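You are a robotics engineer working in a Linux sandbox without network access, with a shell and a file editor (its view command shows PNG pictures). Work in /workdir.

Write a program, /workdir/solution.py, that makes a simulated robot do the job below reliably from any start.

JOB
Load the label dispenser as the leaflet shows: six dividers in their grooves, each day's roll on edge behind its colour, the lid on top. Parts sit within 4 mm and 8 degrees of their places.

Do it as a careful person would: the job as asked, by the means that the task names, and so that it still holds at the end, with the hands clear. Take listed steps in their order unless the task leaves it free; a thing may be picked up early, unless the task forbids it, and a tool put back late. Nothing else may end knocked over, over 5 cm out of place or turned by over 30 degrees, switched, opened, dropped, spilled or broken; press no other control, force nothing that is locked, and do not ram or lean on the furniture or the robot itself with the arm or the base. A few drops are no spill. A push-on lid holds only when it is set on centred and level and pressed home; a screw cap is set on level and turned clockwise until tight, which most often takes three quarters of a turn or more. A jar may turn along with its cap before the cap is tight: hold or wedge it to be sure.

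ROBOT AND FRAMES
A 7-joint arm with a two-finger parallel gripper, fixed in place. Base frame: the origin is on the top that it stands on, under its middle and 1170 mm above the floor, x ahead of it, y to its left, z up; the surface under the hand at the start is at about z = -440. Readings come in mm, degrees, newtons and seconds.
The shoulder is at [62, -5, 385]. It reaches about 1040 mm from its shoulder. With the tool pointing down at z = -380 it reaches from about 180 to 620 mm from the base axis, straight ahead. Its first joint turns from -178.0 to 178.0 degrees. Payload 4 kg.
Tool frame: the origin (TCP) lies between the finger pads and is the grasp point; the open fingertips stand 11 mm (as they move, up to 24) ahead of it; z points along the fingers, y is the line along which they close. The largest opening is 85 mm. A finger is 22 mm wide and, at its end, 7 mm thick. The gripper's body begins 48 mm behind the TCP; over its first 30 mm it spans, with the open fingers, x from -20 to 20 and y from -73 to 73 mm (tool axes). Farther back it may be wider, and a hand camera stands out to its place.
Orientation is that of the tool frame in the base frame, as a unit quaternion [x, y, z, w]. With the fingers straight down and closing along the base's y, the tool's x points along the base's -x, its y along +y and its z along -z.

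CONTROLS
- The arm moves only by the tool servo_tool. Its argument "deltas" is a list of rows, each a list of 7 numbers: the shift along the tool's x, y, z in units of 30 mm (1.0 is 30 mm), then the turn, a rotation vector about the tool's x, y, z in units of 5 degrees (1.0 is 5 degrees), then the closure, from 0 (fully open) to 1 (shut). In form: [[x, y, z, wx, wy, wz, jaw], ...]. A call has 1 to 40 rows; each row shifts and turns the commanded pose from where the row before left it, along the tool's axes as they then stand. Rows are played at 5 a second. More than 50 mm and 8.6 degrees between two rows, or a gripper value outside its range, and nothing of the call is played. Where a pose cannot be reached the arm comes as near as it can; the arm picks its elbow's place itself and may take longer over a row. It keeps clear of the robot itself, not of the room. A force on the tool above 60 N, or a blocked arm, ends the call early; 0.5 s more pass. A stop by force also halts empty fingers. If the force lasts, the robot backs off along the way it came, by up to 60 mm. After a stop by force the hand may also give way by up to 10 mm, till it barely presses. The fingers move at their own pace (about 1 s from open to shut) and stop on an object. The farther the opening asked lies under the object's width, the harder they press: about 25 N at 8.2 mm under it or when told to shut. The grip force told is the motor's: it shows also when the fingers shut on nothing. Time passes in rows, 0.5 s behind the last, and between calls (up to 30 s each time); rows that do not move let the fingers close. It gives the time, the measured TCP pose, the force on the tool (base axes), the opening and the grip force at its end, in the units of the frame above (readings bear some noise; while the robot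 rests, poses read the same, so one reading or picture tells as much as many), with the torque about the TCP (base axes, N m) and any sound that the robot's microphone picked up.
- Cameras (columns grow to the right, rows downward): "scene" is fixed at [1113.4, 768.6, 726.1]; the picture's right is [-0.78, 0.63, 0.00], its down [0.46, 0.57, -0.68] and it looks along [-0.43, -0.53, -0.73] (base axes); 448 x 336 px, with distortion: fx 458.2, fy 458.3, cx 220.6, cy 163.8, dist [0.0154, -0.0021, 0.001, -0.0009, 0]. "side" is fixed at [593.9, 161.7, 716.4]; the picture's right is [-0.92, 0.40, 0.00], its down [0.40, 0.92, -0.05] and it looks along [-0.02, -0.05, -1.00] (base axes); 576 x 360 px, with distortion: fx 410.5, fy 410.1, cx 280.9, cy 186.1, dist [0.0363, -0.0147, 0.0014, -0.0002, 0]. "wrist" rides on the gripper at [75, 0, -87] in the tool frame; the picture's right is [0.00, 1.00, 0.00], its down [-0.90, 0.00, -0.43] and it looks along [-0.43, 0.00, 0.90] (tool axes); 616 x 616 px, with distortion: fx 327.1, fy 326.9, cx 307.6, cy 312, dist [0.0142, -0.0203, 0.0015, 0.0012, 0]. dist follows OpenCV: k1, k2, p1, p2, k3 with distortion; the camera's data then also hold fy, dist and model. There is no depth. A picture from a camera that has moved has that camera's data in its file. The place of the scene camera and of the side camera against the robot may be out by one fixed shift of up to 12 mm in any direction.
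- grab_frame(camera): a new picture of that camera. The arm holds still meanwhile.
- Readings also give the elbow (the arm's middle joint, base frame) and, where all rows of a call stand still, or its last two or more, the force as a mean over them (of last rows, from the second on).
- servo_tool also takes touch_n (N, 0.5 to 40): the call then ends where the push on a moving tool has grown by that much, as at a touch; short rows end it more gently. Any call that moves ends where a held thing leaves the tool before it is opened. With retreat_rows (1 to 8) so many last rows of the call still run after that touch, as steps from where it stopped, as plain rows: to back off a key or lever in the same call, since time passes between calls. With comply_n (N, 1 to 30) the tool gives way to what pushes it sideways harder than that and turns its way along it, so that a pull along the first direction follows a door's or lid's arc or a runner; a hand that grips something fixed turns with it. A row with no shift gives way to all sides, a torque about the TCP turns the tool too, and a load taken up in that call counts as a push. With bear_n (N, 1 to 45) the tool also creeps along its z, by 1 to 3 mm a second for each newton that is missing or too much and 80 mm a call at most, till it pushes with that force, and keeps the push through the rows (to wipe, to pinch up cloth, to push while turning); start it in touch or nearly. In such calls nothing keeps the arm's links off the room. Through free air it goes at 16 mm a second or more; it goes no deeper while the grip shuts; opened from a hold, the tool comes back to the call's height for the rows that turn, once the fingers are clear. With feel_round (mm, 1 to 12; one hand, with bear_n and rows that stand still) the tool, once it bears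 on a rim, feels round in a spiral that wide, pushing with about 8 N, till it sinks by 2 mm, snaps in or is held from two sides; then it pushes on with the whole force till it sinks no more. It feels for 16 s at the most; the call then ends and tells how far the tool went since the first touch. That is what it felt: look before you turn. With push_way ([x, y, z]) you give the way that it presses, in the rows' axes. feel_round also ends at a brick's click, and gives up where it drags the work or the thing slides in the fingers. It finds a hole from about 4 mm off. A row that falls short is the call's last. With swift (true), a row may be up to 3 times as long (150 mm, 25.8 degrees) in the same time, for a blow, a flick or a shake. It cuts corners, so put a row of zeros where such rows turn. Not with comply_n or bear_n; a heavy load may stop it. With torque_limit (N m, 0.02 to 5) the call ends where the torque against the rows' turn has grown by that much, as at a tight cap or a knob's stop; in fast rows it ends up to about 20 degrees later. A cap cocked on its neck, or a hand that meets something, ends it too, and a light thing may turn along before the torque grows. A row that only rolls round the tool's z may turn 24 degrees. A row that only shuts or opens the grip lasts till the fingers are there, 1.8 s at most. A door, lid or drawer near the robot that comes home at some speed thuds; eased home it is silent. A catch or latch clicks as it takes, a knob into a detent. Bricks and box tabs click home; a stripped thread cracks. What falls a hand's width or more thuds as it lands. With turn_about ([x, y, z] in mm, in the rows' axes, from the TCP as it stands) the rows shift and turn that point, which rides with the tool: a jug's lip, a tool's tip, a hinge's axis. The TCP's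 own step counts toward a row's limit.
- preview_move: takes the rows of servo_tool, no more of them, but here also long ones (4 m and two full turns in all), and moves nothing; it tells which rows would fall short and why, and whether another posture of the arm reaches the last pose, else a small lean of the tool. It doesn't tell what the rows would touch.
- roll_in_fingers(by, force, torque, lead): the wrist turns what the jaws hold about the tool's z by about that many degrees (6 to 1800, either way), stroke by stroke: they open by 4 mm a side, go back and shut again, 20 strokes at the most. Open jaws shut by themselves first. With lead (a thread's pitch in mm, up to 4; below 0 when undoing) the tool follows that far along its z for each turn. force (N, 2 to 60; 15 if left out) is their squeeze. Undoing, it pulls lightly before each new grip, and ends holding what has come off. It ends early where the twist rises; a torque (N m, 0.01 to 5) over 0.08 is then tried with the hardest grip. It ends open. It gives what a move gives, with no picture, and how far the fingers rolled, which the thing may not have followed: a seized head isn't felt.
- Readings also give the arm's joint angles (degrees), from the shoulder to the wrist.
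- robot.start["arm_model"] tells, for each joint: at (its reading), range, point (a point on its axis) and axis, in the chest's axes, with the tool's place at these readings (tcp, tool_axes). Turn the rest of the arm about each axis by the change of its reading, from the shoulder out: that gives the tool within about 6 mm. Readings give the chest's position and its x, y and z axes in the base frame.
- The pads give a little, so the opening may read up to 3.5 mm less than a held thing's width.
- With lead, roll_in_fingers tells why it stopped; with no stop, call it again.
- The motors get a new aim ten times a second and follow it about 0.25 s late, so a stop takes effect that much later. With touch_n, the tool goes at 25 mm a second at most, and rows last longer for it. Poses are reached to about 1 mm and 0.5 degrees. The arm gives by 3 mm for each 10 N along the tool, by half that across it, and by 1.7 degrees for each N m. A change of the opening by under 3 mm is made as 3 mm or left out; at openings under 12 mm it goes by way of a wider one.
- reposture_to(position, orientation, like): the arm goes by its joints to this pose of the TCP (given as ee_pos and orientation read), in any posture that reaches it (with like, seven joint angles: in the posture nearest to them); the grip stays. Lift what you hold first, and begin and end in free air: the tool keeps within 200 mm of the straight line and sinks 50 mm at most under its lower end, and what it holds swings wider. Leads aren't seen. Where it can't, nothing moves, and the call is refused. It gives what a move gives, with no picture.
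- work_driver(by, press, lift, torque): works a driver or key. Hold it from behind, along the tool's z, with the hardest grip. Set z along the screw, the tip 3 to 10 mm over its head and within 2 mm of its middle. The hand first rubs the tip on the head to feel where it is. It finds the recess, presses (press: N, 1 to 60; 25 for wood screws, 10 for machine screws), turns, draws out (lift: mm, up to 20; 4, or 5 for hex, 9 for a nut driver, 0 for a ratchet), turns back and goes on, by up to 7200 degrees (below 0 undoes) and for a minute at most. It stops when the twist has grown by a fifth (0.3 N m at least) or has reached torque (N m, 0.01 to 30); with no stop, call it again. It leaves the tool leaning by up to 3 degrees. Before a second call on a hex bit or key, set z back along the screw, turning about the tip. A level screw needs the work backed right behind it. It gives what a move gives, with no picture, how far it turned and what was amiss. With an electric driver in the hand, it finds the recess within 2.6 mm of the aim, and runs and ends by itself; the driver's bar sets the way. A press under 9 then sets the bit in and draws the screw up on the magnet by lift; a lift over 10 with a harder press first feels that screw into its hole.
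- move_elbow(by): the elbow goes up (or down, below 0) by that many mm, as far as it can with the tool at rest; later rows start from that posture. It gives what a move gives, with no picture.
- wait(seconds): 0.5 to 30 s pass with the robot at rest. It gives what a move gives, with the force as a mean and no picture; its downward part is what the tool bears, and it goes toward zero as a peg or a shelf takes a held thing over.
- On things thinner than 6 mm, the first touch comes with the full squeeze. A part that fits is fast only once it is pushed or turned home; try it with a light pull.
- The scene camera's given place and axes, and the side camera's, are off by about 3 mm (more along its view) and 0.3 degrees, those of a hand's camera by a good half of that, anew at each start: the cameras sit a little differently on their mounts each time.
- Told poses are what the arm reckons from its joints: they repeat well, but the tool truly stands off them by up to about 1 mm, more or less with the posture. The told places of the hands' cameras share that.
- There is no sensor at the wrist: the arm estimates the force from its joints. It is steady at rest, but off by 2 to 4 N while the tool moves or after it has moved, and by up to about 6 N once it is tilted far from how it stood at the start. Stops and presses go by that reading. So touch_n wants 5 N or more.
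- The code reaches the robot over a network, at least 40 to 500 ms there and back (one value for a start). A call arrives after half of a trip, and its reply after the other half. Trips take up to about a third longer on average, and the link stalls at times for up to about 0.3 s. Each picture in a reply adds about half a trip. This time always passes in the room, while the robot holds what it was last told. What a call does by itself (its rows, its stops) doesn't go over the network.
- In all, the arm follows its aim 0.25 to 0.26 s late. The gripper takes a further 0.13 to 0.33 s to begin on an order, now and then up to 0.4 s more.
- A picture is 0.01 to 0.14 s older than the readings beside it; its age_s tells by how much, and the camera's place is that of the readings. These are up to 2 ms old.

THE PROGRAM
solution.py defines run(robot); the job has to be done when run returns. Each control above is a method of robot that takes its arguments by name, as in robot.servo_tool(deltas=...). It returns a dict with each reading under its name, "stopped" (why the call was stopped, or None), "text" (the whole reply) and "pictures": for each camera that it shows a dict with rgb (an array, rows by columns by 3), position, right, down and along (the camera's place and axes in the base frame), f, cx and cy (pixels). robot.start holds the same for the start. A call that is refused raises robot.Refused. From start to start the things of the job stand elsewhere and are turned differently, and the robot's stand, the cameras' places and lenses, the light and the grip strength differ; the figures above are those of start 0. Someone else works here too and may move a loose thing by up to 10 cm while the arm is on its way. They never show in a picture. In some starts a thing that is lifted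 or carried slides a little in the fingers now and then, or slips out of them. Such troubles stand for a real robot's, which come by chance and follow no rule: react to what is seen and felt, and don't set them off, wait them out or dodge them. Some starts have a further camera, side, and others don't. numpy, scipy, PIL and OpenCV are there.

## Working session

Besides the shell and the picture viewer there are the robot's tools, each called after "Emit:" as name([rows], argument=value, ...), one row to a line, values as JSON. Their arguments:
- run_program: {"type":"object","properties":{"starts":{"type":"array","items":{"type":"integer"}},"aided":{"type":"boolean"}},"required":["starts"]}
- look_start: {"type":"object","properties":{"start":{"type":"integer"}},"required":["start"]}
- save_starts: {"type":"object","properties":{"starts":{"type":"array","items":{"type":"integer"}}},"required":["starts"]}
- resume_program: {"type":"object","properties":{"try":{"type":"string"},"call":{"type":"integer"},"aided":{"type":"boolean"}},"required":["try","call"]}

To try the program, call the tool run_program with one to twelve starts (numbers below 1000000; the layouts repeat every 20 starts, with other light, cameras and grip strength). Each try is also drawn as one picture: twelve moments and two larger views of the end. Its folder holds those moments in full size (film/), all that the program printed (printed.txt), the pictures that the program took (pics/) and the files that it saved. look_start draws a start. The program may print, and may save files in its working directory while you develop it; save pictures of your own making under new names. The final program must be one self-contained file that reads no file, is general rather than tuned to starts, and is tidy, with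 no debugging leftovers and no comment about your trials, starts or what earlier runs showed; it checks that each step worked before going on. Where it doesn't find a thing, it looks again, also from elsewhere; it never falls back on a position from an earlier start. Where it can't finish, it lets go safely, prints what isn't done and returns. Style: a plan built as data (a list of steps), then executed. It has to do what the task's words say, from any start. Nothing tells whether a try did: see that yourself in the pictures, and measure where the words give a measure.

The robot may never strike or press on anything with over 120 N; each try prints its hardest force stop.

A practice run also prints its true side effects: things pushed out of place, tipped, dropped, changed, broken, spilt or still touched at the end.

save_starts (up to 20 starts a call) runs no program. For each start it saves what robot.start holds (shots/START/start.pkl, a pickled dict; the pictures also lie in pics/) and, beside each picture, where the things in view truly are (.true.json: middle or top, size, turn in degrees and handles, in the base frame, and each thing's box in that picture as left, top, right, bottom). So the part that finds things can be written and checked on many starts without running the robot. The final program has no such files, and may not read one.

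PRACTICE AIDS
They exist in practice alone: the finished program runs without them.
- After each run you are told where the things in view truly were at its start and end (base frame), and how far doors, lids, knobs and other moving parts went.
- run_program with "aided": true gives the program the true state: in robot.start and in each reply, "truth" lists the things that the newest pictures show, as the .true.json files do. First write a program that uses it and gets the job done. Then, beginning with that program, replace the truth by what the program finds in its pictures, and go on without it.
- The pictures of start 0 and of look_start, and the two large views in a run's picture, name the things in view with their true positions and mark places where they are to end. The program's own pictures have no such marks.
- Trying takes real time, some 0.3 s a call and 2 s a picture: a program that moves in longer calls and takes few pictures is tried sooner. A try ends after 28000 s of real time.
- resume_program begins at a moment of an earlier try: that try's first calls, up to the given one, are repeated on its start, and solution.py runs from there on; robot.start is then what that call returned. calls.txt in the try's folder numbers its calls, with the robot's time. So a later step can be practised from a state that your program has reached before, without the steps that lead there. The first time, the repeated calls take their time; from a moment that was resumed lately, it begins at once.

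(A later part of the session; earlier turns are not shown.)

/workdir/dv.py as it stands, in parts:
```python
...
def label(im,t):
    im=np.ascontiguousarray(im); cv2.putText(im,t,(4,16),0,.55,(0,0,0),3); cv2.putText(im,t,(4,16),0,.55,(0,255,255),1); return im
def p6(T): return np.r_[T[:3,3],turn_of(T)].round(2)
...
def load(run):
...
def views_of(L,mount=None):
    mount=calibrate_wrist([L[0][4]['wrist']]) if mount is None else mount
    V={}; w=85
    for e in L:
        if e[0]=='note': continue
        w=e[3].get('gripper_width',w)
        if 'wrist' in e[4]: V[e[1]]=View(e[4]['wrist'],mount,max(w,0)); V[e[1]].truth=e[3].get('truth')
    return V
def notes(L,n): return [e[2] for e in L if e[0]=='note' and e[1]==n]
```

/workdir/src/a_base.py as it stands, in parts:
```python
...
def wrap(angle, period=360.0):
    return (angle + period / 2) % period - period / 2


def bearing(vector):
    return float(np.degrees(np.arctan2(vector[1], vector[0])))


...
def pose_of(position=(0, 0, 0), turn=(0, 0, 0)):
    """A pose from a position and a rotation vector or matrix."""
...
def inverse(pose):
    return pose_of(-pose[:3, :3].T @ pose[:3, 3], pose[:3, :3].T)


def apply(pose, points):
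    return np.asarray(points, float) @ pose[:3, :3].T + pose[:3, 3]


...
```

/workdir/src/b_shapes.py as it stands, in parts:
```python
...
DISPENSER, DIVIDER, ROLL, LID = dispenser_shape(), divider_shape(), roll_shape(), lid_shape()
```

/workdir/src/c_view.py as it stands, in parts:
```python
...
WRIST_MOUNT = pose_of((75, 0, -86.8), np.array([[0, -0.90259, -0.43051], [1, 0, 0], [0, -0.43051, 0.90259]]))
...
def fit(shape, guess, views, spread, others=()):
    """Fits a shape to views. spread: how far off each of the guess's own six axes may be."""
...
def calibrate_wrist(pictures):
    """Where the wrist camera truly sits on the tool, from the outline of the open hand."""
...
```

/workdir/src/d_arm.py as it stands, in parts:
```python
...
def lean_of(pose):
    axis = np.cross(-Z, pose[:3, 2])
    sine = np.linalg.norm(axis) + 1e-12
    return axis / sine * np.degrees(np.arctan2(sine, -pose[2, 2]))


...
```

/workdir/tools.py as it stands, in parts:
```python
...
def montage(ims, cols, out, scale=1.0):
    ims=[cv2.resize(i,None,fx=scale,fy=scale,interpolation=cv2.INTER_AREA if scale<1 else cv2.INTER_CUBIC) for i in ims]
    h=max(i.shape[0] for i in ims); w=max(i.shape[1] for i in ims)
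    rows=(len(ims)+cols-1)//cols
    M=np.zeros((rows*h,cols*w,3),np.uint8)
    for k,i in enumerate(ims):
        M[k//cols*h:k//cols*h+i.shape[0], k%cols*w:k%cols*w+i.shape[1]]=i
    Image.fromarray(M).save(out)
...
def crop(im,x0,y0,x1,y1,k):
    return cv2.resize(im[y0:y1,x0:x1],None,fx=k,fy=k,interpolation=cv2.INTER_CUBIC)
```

Emit:
run_program(starts=[0,7,5,12], aided=true)

```text
start 0: the program ran to its end; ended at 478 s after 285 calls; force stops 0; side effects: none; picture: runs/006_start0/film.png
truly, at the start (base frame, mm): label dispenser middle [612.0, 56.0, -405.0], turned 75.0 degrees; divider middle [450.0, 219.0, -404.0], turned 82.0 degrees; divider middle [455.0, 252.0, -404.0], turned 82.0 degrees; divider middle [459.0, 284.0, -404.0], turned 82.0 degrees; divider middle [464.0, 317.0, -404.0], turned 82.0 degrees; divider middle [468.0, 350.0, -404.0], turned 82.0 degrees; divider middle [473.0, 382.0, -404.0], turned 82.0 degrees; monday label roll middle [540.0, -125.0, -406.0], turned 5.0 degrees; tuesday label roll middle [549.0, -237.0, -406.0], turned 5.0 degrees; wednesday label roll middle [455.0, -161.0, -406.0], turned 5.0 degrees; thursday label roll middle [635.0, -202.0, -406.0], turned 5.0 degrees; friday label roll middle [545.0, -181.0, -406.0], turned 5.0 degrees; saturday label roll middle [459.0, -216.0, -406.0], turned 5.0 degrees; sunday label roll middle [630.0, -146.0, -406.0], turned 5.0 degrees; dispenser lid middle [462.0, 58.0, -422.0], turned 89.0 degrees
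truly, at the end (base frame, mm): label dispenser middle [612.0, 56.0, -405.0], turned 75.0 degrees; divider middle [590.0, -21.0, -405.0], turned 75.0 degrees; divider middle [598.0, 10.0, -405.0], turned 75.0 degrees; divider middle [607.0, 41.0, -405.0], turned 75.0 degrees; divider middle [615.0, 72.0, -405.0], turned 75.0 degrees; divider middle [624.0, 103.0, -405.0], turned 74.0 degrees; divider middle [635.0, 133.0, -397.0], turned 74.0 degrees; monday label roll middle [586.0, -36.0, -407.0], turned -15.0 degrees; tuesday label roll middle [595.0, -5.0, -408.0], turned -15.0 degrees; wednesday label roll middle [603.0, 25.0, -407.0], turned -16.0 degrees; thursday label roll middle [612.0, 56.0, -408.0], turned 165.0 degrees; friday label roll middle [621.0, 88.0, -407.0], turned 165.0 degrees; saturday label roll middle [629.0, 117.0, -407.0], turned 165.0 degrees; sunday label roll middle [637.0, 149.0, -407.0], turned 165.0 degrees; dispenser lid middle [611.0, 56.0, -356.0], turned 75.0 degrees; roll cradle middle [544.0, -181.0, -435.0], turned 95.0 degrees
enser sup 0.90 n 201 moved [-0.6, -0.2, 0.0, 0.0, 0.0, 0.0]
238 in hand sup 0.82 n 163 moved [1.1, 1.1, -0.6, 0.1, -0.0, 0.1]
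240    >> stopped in row 21: the force on the tool changed by as much as was asked; the commanded pose now lies on the row's line, as far along as the tool got [] [24.8, 122.5, 44.8, 27.5, -62.0, 33.3, -102.6]
240 seat 7.85 stopped in row 21: the force on the tool changed by as much as was asked; the commanded pose now lies on the row's line, as far along as the tool got [-0.7, 0.3, 0.6]
245 locate Saturday sup 0.87 n 62 moved [-0.4, -0.3, 0.3, 0.0, -0.2, -0.2]
246 PREVIEW every row is in reach
248 locate Sunday sup 0.87 n 182 moved [-0.2, 0.2, -0.1, 0.0, 0.0, -0.2]
250 locate Sunday sup 0.90 n 179 moved [-0.4, -0.4, -0.1, 0.0, 0.0, 0.1]
252 down 0.50 None
253 grip 54.50 24.40
256 locate dispenser sup 0.74 n 190 moved [1.1, 1.2, 0.0, 0.0, 0.0, 0.2]
256 in hand sup 0.82 n 171 moved [-0.3, 2.2, 0.8, -0.1, 0.0, 0.0]
258 locate dispenser sup 0.77 n 140 moved [-0.5, -0.4, 0.0, 0.0, -0.0, 0.0]
258 in hand sup 0.80 n 171 moved [-0.3, 2.2, 0.8, -0.1, 0.1, 0.1]
260    >> stopped in row 21: the force on the tool changed by as much as was asked; the commanded pose now lies on the row's line, as far along as the tool got [] [20.6, 121.0, 11.1, 24.7, -3.6, 25.0, 50.8]
260 seat 5.24 stopped in row 21: the force on the tool changed by as much as was asked; the commanded pose now lies on the row's line, as far along as the tool got [-2.0, -0.5, 2.9]
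265 locate Sunday sup 0.89 n 65 moved [-0.1, -0.8, -0.2, -0.0, -0.1, 0.2]
266 PREVIEW every row is in reach
268 locate lid sup 0.80 n 203 moved [-0.1, 0.6, -0.1, 0.0, -0.0, 0.6]
270 locate lid sup 0.79 n 182 moved [-0.3, -0.2, -0.2, 0.0, -0.1, -0.1]
272 down 1.23 None
273 grip 13.90 24.60
276 locate dispenser sup 0.00 n 0 moved [0.0, 0.0, 0.0, 0.0, 0.0, 0.0]
276 in hand sup 0.70 n 113 moved [-0.5, 0.1, 1.1, 0.5, -0.0, -0.0]
278 locate dispenser sup 0.00 n 0 moved [0.0, 0.0, 0.0, 0.0, 0.0, 0.0]
278 in hand sup 0.72 n 114 moved [0.6, 0.1, 1.0, 0.5, -0.1, -0.0]
280    >> stopped in row 7: the force on the tool changed by as much as was asked; the commanded pose now lies on the row's line, as far along as the tool got [] [4.1, 108.4, -3.5, 41.9, 5.9, 29.8, 66.8]
280 seat 10.33 stopped in row 7: the force on the tool changed by as much as was asked; the commanded pose now lies on the row's line, as far along as the tool got [0.7, 1.2, -0.9]
285 locate lid sup 0.78 n 187 moved [0.1, 0.1, 5.1, 0.2, -2.8, 0.0]

start 7: the program ran to its end; ended at 380 s after 285 calls; force stops 0; side effects: none; picture: runs/006_start7/film.png
truly, at the start (base frame, mm): label dispenser middle [260.0, -195.0, 35.0], turned -87.0 degrees; divider middle [252.0, -393.0, 36.0], turned -107.0 degrees; divider middle [242.0, -424.0, 36.0], turned -107.0 degrees; divider middle [232.0, -456.0, 36.0], turned -107.0 degrees; divider middle [223.0, -487.0, 36.0], turned -107.0 degrees; divider middle [213.0, -519.0, 36.0], turned -107.0 degrees; divider middle [203.0, -551.0, 36.0], turned -107.0 degrees; monday label roll middle [298.0, -9.0, 34.0], turned 177.0 degrees; tuesday label roll middle [303.0, 103.0, 34.0], turned 177.0 degrees; wednesday label roll middle [387.0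, 15.0, 34.0], turned 177.0 degrees; thursday label roll middle [214.0, 79.0, 34.0], turned 177.0 degrees; friday label roll middle [300.0, 47.0, 34.0], turned 177.0 degrees; saturday label roll middle [390.0, 71.0, 34.0], turned 177.0 degrees; sunday label roll middle [211.0, 23.0, 34.0], turned 177.0 degrees; dispenser lid middle [389.0, -210.0, 18.0], turned -90.0 degrees; leaflet middle [562.0, -225.0, 133.0], turned -92.0 degrees
truly, at the end (base frame, mm): label dispenser middle [260.0, -195.0, 35.0], turned -87.0 degrees; divider middle [255.0, -115.0, 35.0], turned -87.0 degrees; divider middle [257.0, -147.0, 35.0], turned -87.0 degrees; divider middle [258.0, -179.0, 35.0], turned -87.0 degrees; divider middle [260.0, -211.0, 35.0], turned -87.0 degrees; divider middle [262.0, -243.0, 35.0], turned -87.0 degrees; divider middle [264.0, -275.0, 35.0], turned -87.0 degrees; monday label roll middle [255.0, -100.0, 32.0], turned 3.0 degrees; tuesday label roll middle [256.0, -131.0, 32.0], turned 3.0 degrees; wednesday label roll middle [258.0, -163.0, 33.0], turned 3.0 degrees; thursday label roll middle [260.0, -194.0, 33.0], turned 3.0 degrees; friday label roll middle [261.0, -227.0, 32.0], turned 3.0 degrees; saturday label roll middle [263.0, -258.0, 33.0], turned 3.0 degrees; sunday label roll middle [265.0, -291.0, 33.0], turned 3.0 degrees; dispenser lid middle [260.0, -196.0, 78.0], turned -87.0 degrees; roll cradle middle [304.0, 47.0, 5.0], turned -93.0 degrees
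up 0.95 n 169 moved [-0.0, 0.4, -0.1, -0.0, 0.0, -0.0]
238 in hand sup 0.93 n 170 moved [-0.4, -0.0, 0.3, 0.1, 0.1, -0.0]
240    >> stopped in row 21: the force on the tool changed by as much as was asked; the commanded pose now lies on the row's line, as far along as the tool got [] [-50.2, 48.0, 2.6, 129.0, -34.3, 3.7, -1.1]
240 seat 1.95 stopped in row 21: the force on the tool changed by as much as was asked; the commanded pose now lies on the row's line, as far along as the tool got [0.3, -0.1, 1.6]
245 locate Saturday sup 0.91 n 77 moved [-0.7, -0.2, 0.5, -0.0, 0.1, 0.1]
246 PREVIEW every row is in reach
248 locate Sunday sup 0.92 n 182 moved [0.3, 2.2, -0.1, 0.0, 0.0, 0.1]
250 locate Sunday sup 0.93 n 180 moved [-0.1, -0.1, -0.1, 0.0, 0.0, 0.1]
252 down 0.62 None
253 grip 54.80 28.60
256 locate dispenser sup 0.94 n 151 moved [0.2, -0.4, -0.0, 0.0, 0.0, -0.0]
256 in hand sup 0.85 n 163 moved [-0.6, 2.2, -2.9, -0.0, 0.1, -0.1]
258 locate dispenser sup 0.95 n 108 moved [-0.0, -0.1, -0.0, 0.0, 0.0, -0.0]
258 in hand sup 0.86 n 163 moved [-0.6, 2.2, -2.9, 0.0, 0.0, -0.1]
260    >> stopped in row 21: the force on the tool changed by as much as was asked; the commanded pose now lies on the row's line, as far along as the tool got [] [-22.7, 55.9, 29.0, 111.2, -18.1, 32.7, -27.5]
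260 seat 9.10 stopped in row 21: the force on the tool changed by as much as was asked; the commanded pose now lies on the row's line, as far along as the tool got [-0.8, 0.7, 1.6]
265 locate Sunday sup 0.94 n 66 moved [-0.2, 0.1, 0.3, 0.0, 0.1, 0.1]
266 PREVIEW every row is in reach
268 locate lid sup 0.83 n 203 moved [-0.4, 0.4, -0.4, 0.0, -0.0, 0.1]
270 locate lid sup 0.83 n 183 moved [0.0, -0.3, -0.5, 0.0, -0.0, 0.0]
272 down 0.81 None
273 grip 13.90 28.80
276 locate dispenser sup 0.00 n 0 moved [0.0, 0.0, 0.0, 0.0, 0.0, 0.0]
276 in hand sup 0.79 n 106 moved [0.3, -0.1, -0.0, 0.7, -0.3, -0.1]
278 locate dispenser sup 0.00 n 0 moved [0.0, 0.0, 0.0, 0.0, 0.0, 0.0]
278 in hand sup 0.78 n 106 moved [0.3, -0.1, 0.2, 0.6, -0.1, -0.1]
280    >> stopped in row 7: the force on the tool changed by as much as was asked; the commanded pose now lies on the row's line, as far along as the tool got [] [-40.4, 36.4, 5.9, 138.5, -35.1, 6.5, -7.1]
280 seat 1.49 stopped in row 7: the force on the tool changed by as much as was asked; the commanded pose now lies on the row's line, as far along as the tool got [-1.1, -0.7, -0.5]
285 locate lid sup 0.84 n 188 moved [-0.2, 0.5, -0.8, 0.4, -0.1, 0.1]

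start 5: the program ran to its end; ended at 381 s after 278 calls; force stops 0; side effects: none; picture: runs/006_start5/film.png
truly, at the start (base frame, mm): label dispenser middle [597.0, 56.0, -405.0], turned 94.0 degrees; divider middle [517.0, 240.0, -404.0], turned 74.0 degrees; divider middle [525.0, 271.0, -404.0], turned 74.0 degrees; divider middle [534.0, 303.0, -404.0], turned 74.0 degrees; divider middle [543.0, 335.0, -404.0], turned 74.0 degrees; divider middle [552.0, 367.0, -404.0], turned 74.0 degrees; divider middle [561.0, 399.0, -404.0], turned 74.0 degrees; monday label roll middle [547.0, -125.0, -406.0], turned -3.0 degrees; tuesday label roll middle [541.0, -236.0, -406.0], turned -3.0 degrees; wednesday label roll middle [458.0, -148.0, -406.0], turned -3.0 degrees; thursday label roll middle [631.0, -213.0, -406.0], turned -3.0 degrees; friday label roll middle [544.0, -180.0, -406.0], turned -3.0 degrees; saturday label roll middle [455.0, -204.0, -406.0], turned -3.0 degrees; sunday label roll middle [634.0, -157.0, -406.0], turned -3.0 degrees; dispenser lid middle [477.0, 52.0, -422.0], turned 91.0 degrees
truly, at the end (base frame, mm): label dispenser middle [597.0, 56.0, -405.0], turned 94.0 degrees; divider middle [602.0, -24.0, -405.0], turned 94.0 degrees; divider middle [600.0, 8.0, -405.0], turned 94.0 degrees; divider middle [598.0, 40.0, -405.0], turned 94.0 degrees; divider middle [600.0, 73.0, -398.0], turned 93.0 degrees; divider middle [594.0, 104.0, -405.0], turned 94.0 degrees; divider middle [561.0, 398.0, -404.0], turned 74.0 degrees; monday label roll middle [603.0, -39.0, -408.0], turned 4.0 degrees; tuesday label roll middle [601.0, -7.0, -408.0], turned 4.0 degrees; wednesday label roll middle [599.0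, 26.0, -407.0], turned 4.0 degrees; thursday label roll middle [597.0, 56.0, -407.0], turned 4.0 degrees; friday label roll middle [595.0, 87.0, -407.0], turned 4.0 degrees; saturday label roll middle [593.0, 120.0, -408.0], turned 4.0 degrees; sunday label roll middle [591.0, 151.0, -407.0], turned -176.0 degrees; dispenser lid middle [598.0, 56.0, -356.0], turned 94.0 degrees; roll cradle middle [544.0, -180.0, -435.0], turned 87.0 degrees
 0.89 n 229 moved [-0.2, 0.2, -0.1, -0.0, 0.0, 0.0]
231 in hand sup 0.81 n 165 moved [1.3, -0.1, 0.4, 0.1, -0.1, -0.1]
233    >> stopped in row 21: the force on the tool changed by as much as was asked; the commanded pose now lies on the row's line, as far along as the tool got [] [17.9, 122.3, 26.6, 21.7, -37.1, 39.3, -88.7]
233 seat 2.40 stopped in row 21: the force on the tool changed by as much as was asked; the commanded pose now lies on the row's line, as far along as the tool got [1.9, -0.5, 0.3]
238 locate Saturday sup 0.63 n 78 moved [1.3, 0.3, 0.3, -0.0, 0.5, -0.2]
239 PREVIEW every row is in reach
241 locate Sunday sup 0.91 n 182 moved [-0.0, -0.6, -0.1, 0.0, -0.0, 0.2]
243 locate Sunday sup 0.92 n 179 moved [-0.1, 0.3, -0.2, 0.0, -0.0, -0.1]
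245 down 0.30 None
246 grip 54.90 30.60
249 locate dispenser sup 0.91 n 302 moved [0.5, 0.1, 0.2, 0.0, -0.0, -0.0]
249 in hand sup 0.86 n 165 moved [0.7, 1.3, -1.0, 0.4, -0.1, -0.1]
251 locate dispenser sup 0.89 n 253 moved [-0.0, 0.2, 0.0, 0.0, -0.0, -0.0]
251 in hand sup 0.84 n 171 moved [0.8, 1.2, -1.2, 0.1, 0.0, -0.3]
253    >> stopped in row 21: the force on the tool changed by as much as was asked; the commanded pose now lies on the row's line, as far along as the tool got [] [25.5, 116.9, 19.9, 42.1, -49.1, 16.5, -75.6]
253 seat 3.93 stopped in row 21: the force on the tool changed by as much as was asked; the commanded pose now lies on the row's line, as far along as the tool got [-0.8, -0.6, 0.1]
258 locate Sunday sup 0.92 n 137 moved [-0.4, -0.2, 0.4, -0.0, -0.4, 0.0]
259 PREVIEW every row is in reach
261 locate lid sup 0.82 n 201 moved [-1.5, -0.2, -0.4, 0.0, -0.0, 0.4]
263 locate lid sup 0.78 n 183 moved [0.3, -0.3, -0.3, 0.0, 0.0, -0.0]
265 down 1.20 None
266 grip 14.00 30.70
269 locate dispenser sup 0.00 n 0 moved [0.0, 0.0, 0.0, 0.0, 0.0, 0.0]
269 in hand sup 0.68 n 112 moved [0.2, 0.2, 0.3, 0.8, 0.1, -0.1]
271 locate dispenser sup 0.00 n 0 moved [0.0, 0.0, 0.0, 0.0, 0.0, 0.0]
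271 in hand sup 0.74 n 106 moved [0.8, 0.2, 0.2, 0.7, -0.0, -0.1]
273    >> stopped in row 6: the force on the tool changed by as much as was asked; the commanded pose now lies on the row's line, as far along as the tool got [] [-3.8, 109.9, -24.0, 45.4, 46.3, 31.8, 64.6]
273 seat 9.99 stopped in row 6: the force on the tool changed by as much as was asked; the commanded pose now lies on the row's line, as far along as the tool got [-0.4, 0.4, -0.1]
278 locate lid sup 0.66 n 184 moved [2.5, -1.1, -3.6, -0.0, -1.3, 0.0]

start 12: the program ran to its end; ended at 375 s after 285 calls; force stops 0; side effects: none; picture: runs/006_start12/film.png
truly, at the start (base frame, mm): label dispenser middle [259.0, -193.0, 35.0], turned -89.0 degrees; divider middle [188.0, -388.0, 36.0], turned -90.0 degrees; divider middle [188.0, -421.0, 36.0], turned -90.0 degrees; divider middle [188.0, -454.0, 36.0], turned -90.0 degrees; divider middle [188.0, -487.0, 36.0], turned -90.0 degrees; divider middle [188.0, -520.0, 36.0], turned -90.0 degrees; divider middle [188.0, -553.0, 36.0], turned -90.0 degrees; monday label roll middle [265.0, -7.0, 34.0], turned 178.0 degrees; tuesday label roll middle [269.0, 105.0, 34.0], turned 178.0 degrees; wednesday label roll middle [354.0, 18.0, 34.0], turned 178.0 degrees; thursday label roll middle [180.0, 80.0, 34.0], turned 178.0 degrees; friday label roll middle [267.0, 49.0, 34.0], turned 178.0 degrees; saturday label roll middle [356.0, 74.0, 34.0], turned 178.0 degrees; sunday label roll middle [178.0, 24.0, 34.0], turned 178.0 degrees; dispenser lid middle [372.0, -270.0, 18.0], turned -90.0 degrees; leaflet middle [557.0, -194.0, 133.0], turned -87.0 degrees
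truly, at the end (base frame, mm): label dispenser middle [259.0, -193.0, 35.0], turned -89.0 degrees; divider middle [258.0, -113.0, 35.0], turned -89.0 degrees; divider middle [258.0, -145.0, 35.0], turned -89.0 degrees; divider middle [259.0, -177.0, 35.0], turned -89.0 degrees; divider middle [259.0, -209.0, 35.0], turned -89.0 degrees; divider middle [261.0, -241.0, 43.0], turned -89.0 degrees; divider middle [259.0, -273.0, 44.0], turned -89.0 degrees; monday label roll middle [258.0, -97.0, 33.0], turned 1.0 degrees; tuesday label roll middle [258.0, -129.0, 32.0], turned 1.0 degrees; wednesday label roll middle [259.0, -161.0, 33.0], turned -179.0 degrees; thursday label roll middle [260.0, -192.0, 32.0], turned 1.0 degrees; friday label roll middle [260.0, -225.0, 33.0], turned 1.0 degrees; saturday label roll middle [261.0, -257.0, 33.0], turned -179.0 degrees; sunday label roll middle [261.0, -288.0, 33.0], turned 1.0 degrees; dispenser lid middle [259.0, -192.0, 85.0], turned -89.0 degrees; roll cradle middle [271.0, 49.0, 5.0], turned -92.0 degrees
 168 moved [-0.3, -0.2, -0.1, -0.0, -0.0, 0.0]
238 in hand sup 0.75 n 169 moved [0.1, -0.1, -1.0, 0.2, -0.1, 0.3]
240    >> stopped in row 21: the force on the tool changed by as much as was asked; the commanded pose now lies on the row's line, as far along as the tool got [] [-50.2, 47.9, 2.5, 129.8, -37.2, 2.9, 0.1]
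240 seat 2.53 stopped in row 21: the force on the tool changed by as much as was asked; the commanded pose now lies on the row's line, as far along as the tool got [-1.5, -1.9, 2.3]
245 locate Saturday sup 0.58 n 85 moved [-1.2, 0.3, 0.8, -0.0, -0.3, 0.2]
246 PREVIEW every row is in reach
248 locate Sunday sup 0.66 n 180 moved [-0.4, 0.0, -0.1, -0.0, 0.0, 0.1]
250 locate Sunday sup 0.65 n 177 moved [-0.2, 0.3, -0.1, 0.0, 0.0, -0.1]
252 down 0.27 None
253 grip 54.70 43.00
256 locate dispenser sup 0.71 n 166 moved [0.6, 0.0, 0.1, 0.0, 0.0, 0.1]
256 in hand sup 0.67 n 168 moved [-0.5, 3.1, -2.5, 0.1, -0.1, 0.5]
258 locate dispenser sup 0.68 n 112 moved [-1.3, -0.2, 0.0, 0.0, -0.0, -0.2]
258 in hand sup 0.69 n 166 moved [-0.5, 3.0, -2.4, 0.1, -0.1, 0.6]
260    >> stopped in row 19: the force on the tool changed by as much as was asked; the commanded pose now lies on the row's line, as far along as the tool got [] [-18.4, 59.2, 32.6, 106.8, -16.4, 40.3, -33.2]
260 seat 12.57 stopped in row 19: the force on the tool changed by as much as was asked; the commanded pose now lies on the row's line, as far along as the tool got [-1.0, -0.9, 2.4]
265 locate Sunday sup 0.78 n 63 moved [-0.6, 0.9, -1.0, -0.0, -0.4, -0.3]
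266 PREVIEW every row is in reach
268 locate lid sup 0.65 n 203 moved [-0.6, -0.9, -0.4, 0.0, -0.0, 0.4]
270 locate lid sup 0.65 n 170 moved [-0.4, 0.3, -0.4, -0.0, -0.0, -0.1]
272 down 0.36 None
273 grip 13.90 43.40
276 locate dispenser sup 0.00 n 0 moved [0.0, 0.0, 0.0, 0.0, 0.0, 0.0]
276 in hand sup 0.55 n 119 moved [-0.0, -0.1, -0.3, 0.0, 0.1, 0.0]
278 locate dispenser sup 0.00 n 0 moved [0.0, 0.0, 0.0, 0.0, 0.0, 0.0]
278 in hand sup 0.60 n 114 moved [0.5, -0.1, -0.5, 0.5, -0.1, 0.0]
280    >> stopped in row 6: the force on the tool changed by as much as was asked; the commanded pose now lies on the row's line, as far along as the tool got [] [-37.1, 34.2, 9.2, 139.1, -36.9, 8.1, -7.7]
280 seat 11.80 stopped in row 6: the force on the tool changed by as much as was asked; the commanded pose now lies on the row's line, as far along as the tool got [-0.4, -0.9, -0.3]
285 locate lid sup 0.50 n 189 moved [2.6, 0.4, -0.0, -0.4, -0.0, -0.0]
```

```bash
cd /workdir; cat > t2.py <<'E'
from dv import *
import sys
for d in sorted(glob.glob('runs/006_*')):
    L=load(d); print(d, 'mount',p6(inverse(WRIST_MOUNT)@calibrate_wrist([L[0][4]['wrist']])))
    C={e[1]:e for e in L if e[0]!='note'}
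    for e in L:
        if e[0]=='note' and e[2][0]=='grip':
            n=e[1]; name=[a[2][1] for a in L if a[0]=='note' and a[1]==n-3][0]
            out=[]
            for k in range(n,n+9):
                if k not in C or 'ee_pos' not in C[k][3]: continue
                st=C[k][3]; T=pose_of(st['ee_pos'],Rotation.from_quat(st['orientation']).as_matrix())
                ts=[t for t in st['truth'] if name.lower() in t['name']]
                if not ts: out.append('--'); continue
                t=min(ts,key=lambda t:np.linalg.norm(np.array(t['centre'])-apply(T,20*Z)))
                out.append(' '.join('%.0f'%v for v in apply(inverse(T),t['centre']))+'/%d'%(t['tilt']%90))
            seat=[a[2][1] for a in L if a[0]=='note' and a[1]==n+7 and a[2][0]=='seat']
            st=C[n][3]; T=pose_of(st['ee_pos'],Rotation.from_quat(st['orientation']).as_matrix())
            print(n,name[:5],'lean %.0f'%np.linalg.norm(lean_of(T)),'|'.join(out),'short',np.round(seat,1))
E
python t2.py; grep -h -E "MOVED|TROUBLE|PREVIEW" runs/006_*/printed.txt | grep -v "every row" | cut -c1-420; grep -h ">>" runs/006_*/printed.txt | grep -v "as much as" | cut -c1-400
```

```text
runs/006_start0 mount [ 0.72 -0.29 -1.15  0.01  0.07  0.05]
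13 divid lean 0 -1 -0 31/0|-1 1 31/0|-1 0 31/0|-2 -0 31/0|-2 0 31/0|-2 0 31/0 short [1.9]
33 divid lean 0 -2 0 32/0|-1 -0 32/0|-1 0 32/0|-2 -0 32/0|-2 -0 33/0|-1 -0 32/0 short [2.6]
53 divid lean 0 -1 1 32/0|-2 -0 32/0|-1 -0 41/1|-2 -0 41/1|-2 -0 41/0|-2 0 41/0 short [11.8]
73 divid lean 0 -1 0 31/0|-1 0 32/0|-0 -0 31/0|-1 0 31/0|-1 -0 32/0|-2 -1 31/0 short [2.3]
93 divid lean 2 -2 -0 32/0|-2 -0 32/0|-1 -0 32/0|-2 -0 33/0|-1 -0 33/0|-1 -1 32/0 short [2.4]
113 divid lean 4 -10 0 30/0|-9 -0 31/0|-9 -1 31/0|-10 -0 31/0|-10 0 30/0|-11 0 29/3 short [16.7]
133 Monda lean 0 -1 1 10/0|-1 0 11/0|-1 -0 10/0|-1 0 10/0|-0 1 10/0|-1 1 11/0 short [1.9]
153 Tuesd lean 0 -1 1 9/0|-1 -0 10/0|-1 0 11/0|-1 0 11/0|-1 1 11/0|-1 1 11/0 short [3.4]
173 Wedne lean 0 -0 -0 9/0|-0 0 10/0|-0 0 11/0|0 0 10/0|-0 0 10/0|0 1 10/0 short [2.7]
193 Thurs lean 14 -0 1 9/0|-0 0 9/0|1 0 9/0|-0 0 8/0|-0 1 9/0|-0 0 9/0 short [7.]
213 Frida lean 4 -1 1 10/0|-1 1 10/0|-0 1 11/0|-1 1 10/0|-1 1 10/0|-1 1 10/0 short [2.8]
233 Satur lean 8 -1 1 11/0|-1 0 11/0|-0 0 11/0|-1 1 11/0|-1 1 11/0|-1 2 11/0 short [7.9]
253 Sunda lean 12 0 -1 9/0|1 -1 9/0|0 -1 9/0|-0 -1 9/0|0 -0 9/0|0 -1 8/0 short [5.2]
273 lid lean 0 0 -0 23/0|0 -1 23/0|0 -1 23/0|1 -0 23/0|0 -0 23/0|-1 -1 23/1 short [10.3]
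runs/006_start12 mount [-2.1  -0.19  1.4   0.01  0.01  0.06]
13 divid lean 8 -0 0 32/0|-0 0 32/0|-1 -0 31/0|0 -0 32/0|1 0 37/1|1 -0 37/1 short [8.9]
33 divid lean 4 -1 0 33/0|-1 -0 33/0|-1 -0 33/0|-1 1 33/0|-0 -0 33/0|-0 0 33/0 short [4.1]
53 divid lean 0 -0 1 31/0|-1 -0 31/0|-1 -0 31/0|-1 0 31/0|-0 0 31/0|-0 -0 31/0 short [2.1]
73 divid lean 0 -1 0 31/0|-1 0 31/0|-1 -0 31/0|-0 -0 31/0|-1 0 31/0|-0 -0 31/0 short [2.9]
93 divid lean 0 -8 1 33/0|-8 -0 32/0|-8 0 32/0|-8 -0 33/0|-8 -0 32/0|-8 1 33/0 short [22.3]
113 divid lean 0 -9 -0 32/0|-9 0 31/0|-9 0 31/0|-9 -0 32/0|-9 0 32/0|-10 -0 31/0 short [21.]
133 Monda lean 10 -0 0 10/0|0 -1 10/0|0 -0 11/89|-0 0 10/0|1 -0 10/0|0 -0 10/0 short [4.6]
153 Tuesd lean 6 0 -0 10/0|-0 -0 10/0|0 0 10/0|0 0 10/0|0 0 10/0|1 0 10/0 short [3.2]
173 Wedne lean 2 0 0 9/0|0 0 10/0|1 -0 10/0|1 -0 9/0|1 0 10/0|1 0 9/0 short [2.8]
193 Thurs lean 24 0 -0 7/0|0 -1 8/0|0 0 7/0|0 -0 8/0|0 -1 7/0|1 0 11/0 short [11.6]
213 Frida lean 10 0 -0 10/0|1 0 9/0|0 0 12/0|1 0 12/0|1 -0 12/0|0 -1 12/0 short [5.3]
233 Satur lean 0 0 -0 10/0|1 0 11/0|0 0 11/0|1 -1 10/0|1 -0 11/0|0 -0 10/0 short [2.5]
253 Sunda lean 26 1 -0 10/0|1 -0 10/0|1 0 10/0|1 0 10/0|1 -1 10/0|1 -0 10/0 short [12.6]
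273 lid lean 0 1 -0 23/0|1 -0 23/0|1 -0 24/1|0 0 23/0|0 -0 23/0|1 -0 23/1 short [11.8]
runs/006_start5 mount [ 1.52  0.93  1.1  -0.04  0.1  -0.04]
13 divid lean 0 -1 -0 31/0|-2 -0 31/0|-2 -1 31/0|-2 1 32/0|-2 0 31/0|-2 -0 31/0 short [19.3]
33 divid lean 0 -3 -0 32/0|-2 0 32/0|-3 -0 31/0|-2 -0 32/0|-2 -0 31/0|-3 -0 32/0 short [3.4]
53 divid lean 0 -2 0 32/0|-2 -1 31/0|-2 -0 32/0|-1 0 32/0|-1 0 31/0|-1 -0 32/0 short [3.1]
73 divid lean 6 -10 0 31/0|-10 0 31/0|-9 0 31/0|-10 0 31/0|-10 -0 31/0|-10 0 30/2 short [19.8]
93 divid lean 20 -4 0 32/0|-3 0 32/0|-4 -0 32/0|-2 0 32/0|-3 -1 32/0|-2 -0 32/0 short [19.3]
126 Monda lean 0 -1 0 10/0|-1 -1 9/0|-1 0 10/0|-0 0 9/0|-1 0 9/0|-1 0 9/0 short [3.5]
146 Tuesd lean 0 -1 0 9/0|-1 -0 9/0|-1 -0 10/0|-1 0 10/0|-1 -1 10/0|-0 -0 9/0 short [2.5]
166 Wedne lean 0 -0 -1 10/0|-0 0 10/0|-0 0 10/0|-0 0 10/0|-0 -0 10/0|-1 0 10/0 short [2.6]
186 Thurs lean 14 -0 1 11/0|-0 -0 10/0|0 -0 11/0|-0 0 11/0|-1 -1 11/0|0 -0 10/0 short [4.1]
206 Frida lean 0 1 -1 9/0|0 -0 10/0|-0 0 10/0|0 -0 10/0|0 -1 10/0|1 -0 10/0 short [3.4]
226 Satur lean 0 -1 -1 10/0|-1 -0 9/0|-1 -0 9/0|-1 -0 10/0|-0 -1 10/0|-1 0 9/0 short [2.4]
246 Sunda lean 10 0 -0 10/0|0 -0 11/0|-0 -0 10/0|1 -1 11/0|0 -1 10/0|-0 0 11/0 short [3.9]
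266 lid lean 0 1 1 23/0|1 0 23/0|1 0 23/0|0 0 23/0|1 0 23/0|1 0 23/0 short [10.]
runs/006_start7 mount [ 0.97  0.36  0.73 -0.02  0.07 -0.02]
13 divid lean 8 -0 -0 32/0|-1 0 33/0|-1 -0 32/0|0 0 32/0|-1 -0 32/0|-0 0 32/0 short [18.8]
33 divid lean 4 -2 1 31/0|-2 -0 31/0|-2 -0 31/0|-2 -1 31/0|-3 0 31/0|-3 0 31/0 short [17.6]
53 divid lean 0 -1 0 32/0|-2 -0 32/0|-1 -0 32/0|-1 1 32/0|-1 -0 32/0|-1 -0 32/0 short [2.7]
73 divid lean 0 -1 0 31/0|-1 -0 31/0|-1 0 31/0|-1 -1 31/0|-1 0 31/0|-1 0 31/0 short [1.7]
93 divid lean 0 -1 0 31/0|-0 -0 44/0|0 0 44/1|0 0 44/1|-0 -0 45/1|0 0 44/0 short [14.8]
113 divid lean 0 -3 -0 31/0|-3 -1 50/0|-3 1 51/0|-3 0 50/0|-3 -0 50/1|-3 -1 50/1 short [21.4]
133 Monda lean 10 0 1 11/0|-0 -0 10/0|-0 -1 11/0|1 -0 11/0|1 -0 11/0|1 -0 10/0 short [4.3]
153 Tuesd lean 6 0 0 8/0|0 -0 9/0|-1 0 9/0|0 -0 9/0|-0 -0 9/0|0 0 9/0 short [2.]
173 Wedne lean 2 -1 -1 9/0|-1 0 10/0|-0 0 10/0|-1 0 10/0|-1 -0 9/0|-1 0 10/0 short [2.7]
193 Thurs lean 18 0 -0 9/0|-1 -0 10/0|-0 0 10/0|-1 -0 9/0|-1 -0 9/0|-1 -1 10/0 short [9.1]
213 Frida lean 4 -0 0 8/0|0 -1 9/0|-0 -0 9/0|0 -0 8/0|0 0 9/0|0 -0 9/0 short [1.4]
233 Satur lean 0 0 -0 10/0|-1 0 10/0|0 0 10/0|-0 0 10/0|0 1 10/0|-1 -1 9/0 short [1.9]
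253 Sunda lean 20 -0 0 10/0|-1 -0 10/0|0 -0 12/0|-0 0 12/0|-0 0 12/0|0 0 12/0 short [9.1]
273 lid lean 0 1 -0 23/0|1 -1 23/0|1 0 23/0|0 0 23/0|1 -0 23/0|0 -0 23/0 short [1.5]
106 PREVIEW would fall short: row 4 (row 4: joint 2 at its end (1 is at the shoulder); short by 15.0 mm and 0.0 degrees; another posture of the arm reaches the last pose)
107 PREVIEW would fall short: row 8 (row 8: joint 2 at its end (1 is at the shoulder); short by 17.0 mm and 0.0 degrees; another posture of the arm reaches the last pose)
TROUBLE divider the arm stopped: out of reach
113    >> None ['out of reach, approached as far as the arm can: row 9 (row 9: joint 2 at its end (1 is at the shoulder); short by 3.0 mm and 4.0 degrees)'] [48.6, 126.1, -11.7, 12.2, 56.1, 36.3, 77.9]
```

View /workdir/runs/006_start7/film.png

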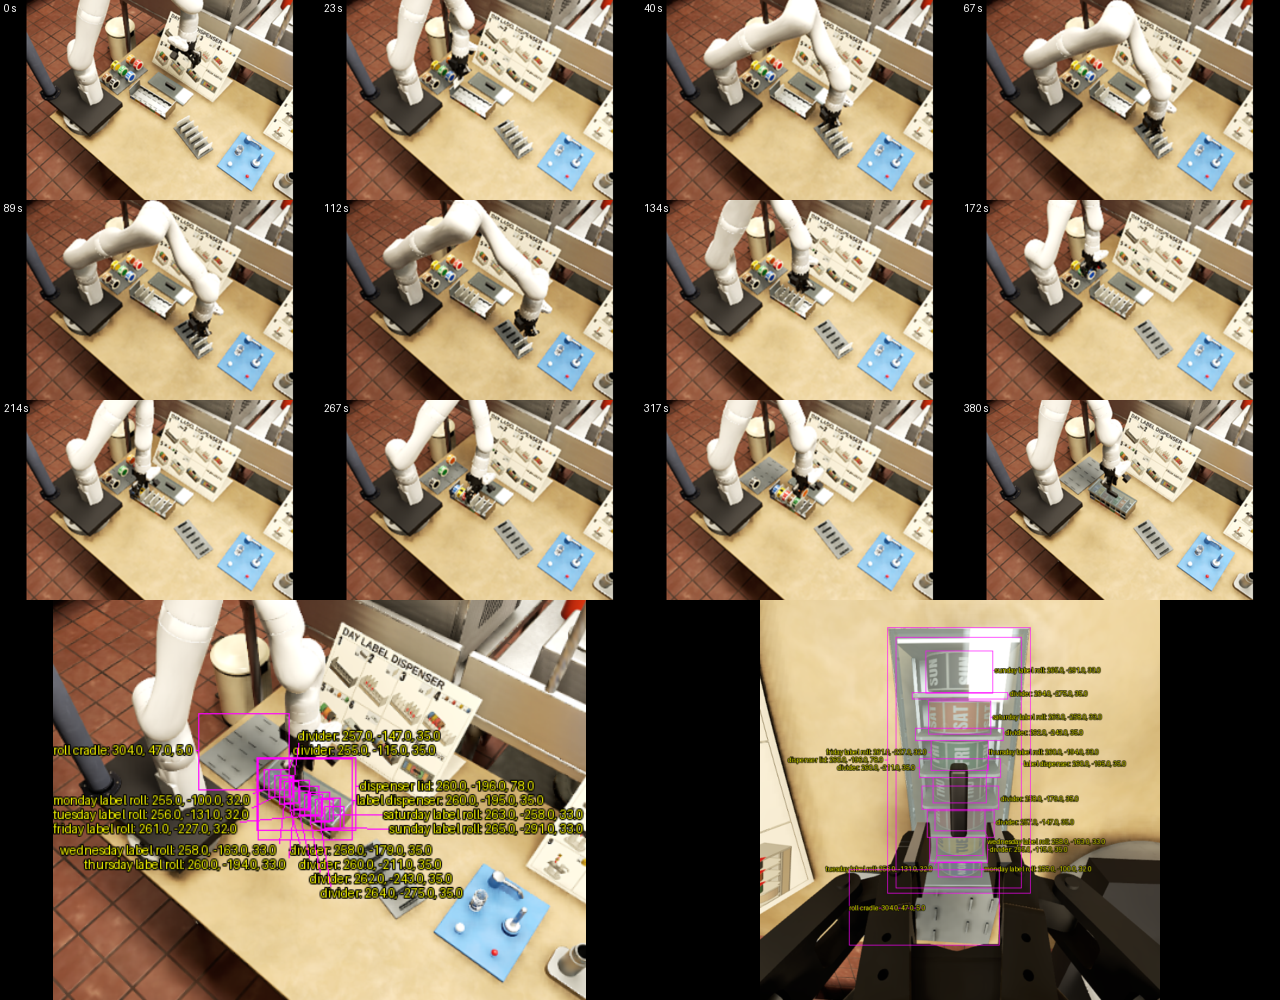

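```bash
cd /workdir && cat > t2.py <<'E'
from dv import *
ims=[]
for d in sorted(glob.glob('runs/006_*')):
    L=load(d); V=views_of(L); print(d)
    for e in L:
        if e[0]=='note' and e[2][0]=='seat' and e[1]<122:
            n=e[1]; D0=[a for a in notes(L,n-2) if a[0]=='locate'][0][2]; v=V[n+1]
            f=fit(DISPENSER,D0,[v],(1,1,.3,.05,.05,.5))
            def rel(D,T):
                r=inverse(D)@T; tip=apply(r,54*Z); k=np.round(tip[0]/32-.5)+.5
                return np.r_[tip[0]-32*k,tip[1],wrap(bearing(r[:3,1]),180),np.degrees(r[0,2])].round(2)
            print(n,'short %.1f'%e[2][1],'before',rel(D0,V[n-2].tool),'touch(oldD)',rel(D0,v.tool),'touch(newD)',rel(f.pose,v.tool))
            if e[2][1]>16: ims.append(label(crop(v.rgb.astype(np.uint8),268,200,348,540,3),d[-7:]+' '+str(n)))
montage(ims,8,'v/a.png')
E
python t2.py
```

```text
runs/006_start0
20 short 1.9 before [-0.58  0.24 -0.01  0.04] touch(oldD) [-0.11 -0.98 -0.06  0.05] touch(newD) [-0.15 -0.91  0.06  0.03]
40 short 2.6 before [ 0.25 -0.09  0.16 -0.16] touch(oldD) [-0.35 -0.88  0.15 -0.07] touch(newD) [-0.03 -0.42  0.18 -0.08]
60 short 11.8 before [ 0.08  0.18 -0.18  0.09] touch(oldD) [ 0.15 -0.62  0.29  0.09] touch(newD) [ 0.28 -0.4   0.32  0.09]
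80 short 2.3 before [ 0.12  0.91 -0.02  0.02] touch(oldD) [-0.68 -0.61 -0.07  0.03] touch(newD) [-0.32 -0.38 -0.08  0.02]
100 short 2.4 before [ 0.26 -0.71  0.18 -0.04] touch(oldD) [ 0.19 -1.78 -0.3  -0.07] touch(newD) [ 0.14 -1.82 -0.26 -0.08]
120 short 16.7 before [-0.06 -1.33  0.26 -0.03] touch(oldD) [-0.08 -2.38 -0.12 -0.06] touch(newD) [ 0.02 -2.13 -0.2  -0.07]
runs/006_start12
20 short 8.9 before [-0.74 -3.91  0.06  0.03] touch(oldD) [-0.06 -3.96  0.03 -0.01] touch(newD) [-0.17 -3.62 -0.02 -0.03]
40 short 4.1 before [-0.14 -1.58  0.21  0.15] touch(oldD) [-0.06 -1.2   0.19  0.16] touch(newD) [ 0.15 -1.23  0.09  0.14]
60 short 2.1 before [-0.64  0.48 -0.27  0.31] touch(oldD) [0.6  0.33 0.02 0.06] touch(newD) [ 0.14  0.88 -0.03  0.07]
80 short 2.9 before [-0.39  0.57  0.02 -0.24] touch(oldD) [-0.1   0.32  0.02 -0.23] touch(newD) [ 0.04  0.92 -0.03 -0.24]
100 short 22.3 before [-0.37  0.36 -0.12  0.05] touch(oldD) [-0.3  -0.11 -0.09  0.04] touch(newD) [-0.22 -0.26 -0.12  0.04]
120 short 21.0 before [-0.58  0.24 -0.09 -0.19] touch(oldD) [-0.41  0.07  0.04  0.11] touch(newD) [-0.67 -0.2  -0.02  0.12]
runs/006_start5
20 short 19.3 before [-0.01 -0.97  0.23  0.01] touch(oldD) [ 0.2  -0.31 -0.29 -0.  ] touch(newD) [ 0.39 -0.52 -0.31 -0.  ]
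40 short 3.4 before [-0.64 -0.63  0.18 -0.12] touch(oldD) [-0.74 -2.4   0.1  -0.12] touch(newD) [-0.42 -2.3   0.06 -0.14]
60 short 3.1 before [ 0.39 -0.53  0.05  0.04] touch(oldD) [-0.06 -1.36  0.02  0.06] touch(newD) [-0.57 -1.42 -0.07  0.05]
80 short 19.8 before [-0.17 -3.33 -0.31 -0.01] touch(oldD) [-0.37 -3.67 -0.34 -0.06] touch(newD) [-0.39 -3.87 -0.35 -0.07]
100 short 19.3 before [  0.24 -11.34  -0.15  -0.14] touch(oldD) [ -0.52 -11.23  -0.2   -0.15] touch(newD) [ -0.7  -11.23  -0.25  -0.17]
runs/006_start7
20 short 18.8 before [ 0.7  -3.25 -0.08  0.21] touch(oldD) [ 0.32 -2.93 -0.09  0.22] touch(newD) [ 0.43 -2.83 -0.11  0.2 ]
40 short 17.6 before [ 0.18 -0.46  0.21  0.01] touch(oldD) [ 0.27 -0.16  0.2   0.01] touch(newD) [ 0.55  0.46  0.06 -0.02]
60 short 2.7 before [-0.28  0.32 -0.36 -0.17] touch(oldD) [0.33 0.78 0.16 0.23] touch(newD) [0.17 0.92 0.18 0.21]
80 short 1.7 before [-0.49  0.74  0.19 -0.1 ] touch(oldD) [ 0.11  0.96 -0.13 -0.12] touch(newD) [-0.13  1.01 -0.16 -0.13]
100 short 14.8 before [-0.04  0.74 -0.06  0.08] touch(oldD) [ 0.18  0.76 -0.06  0.35] touch(newD) [ 0.25  0.93 -0.06  0.35]
120 short 21.4 before [-0.39  0.85 -0.04 -0.19] touch(oldD) [ 0.23  1.98 -0.04  0.22] touch(newD) [0.27 2.72 0.05 0.22]
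```

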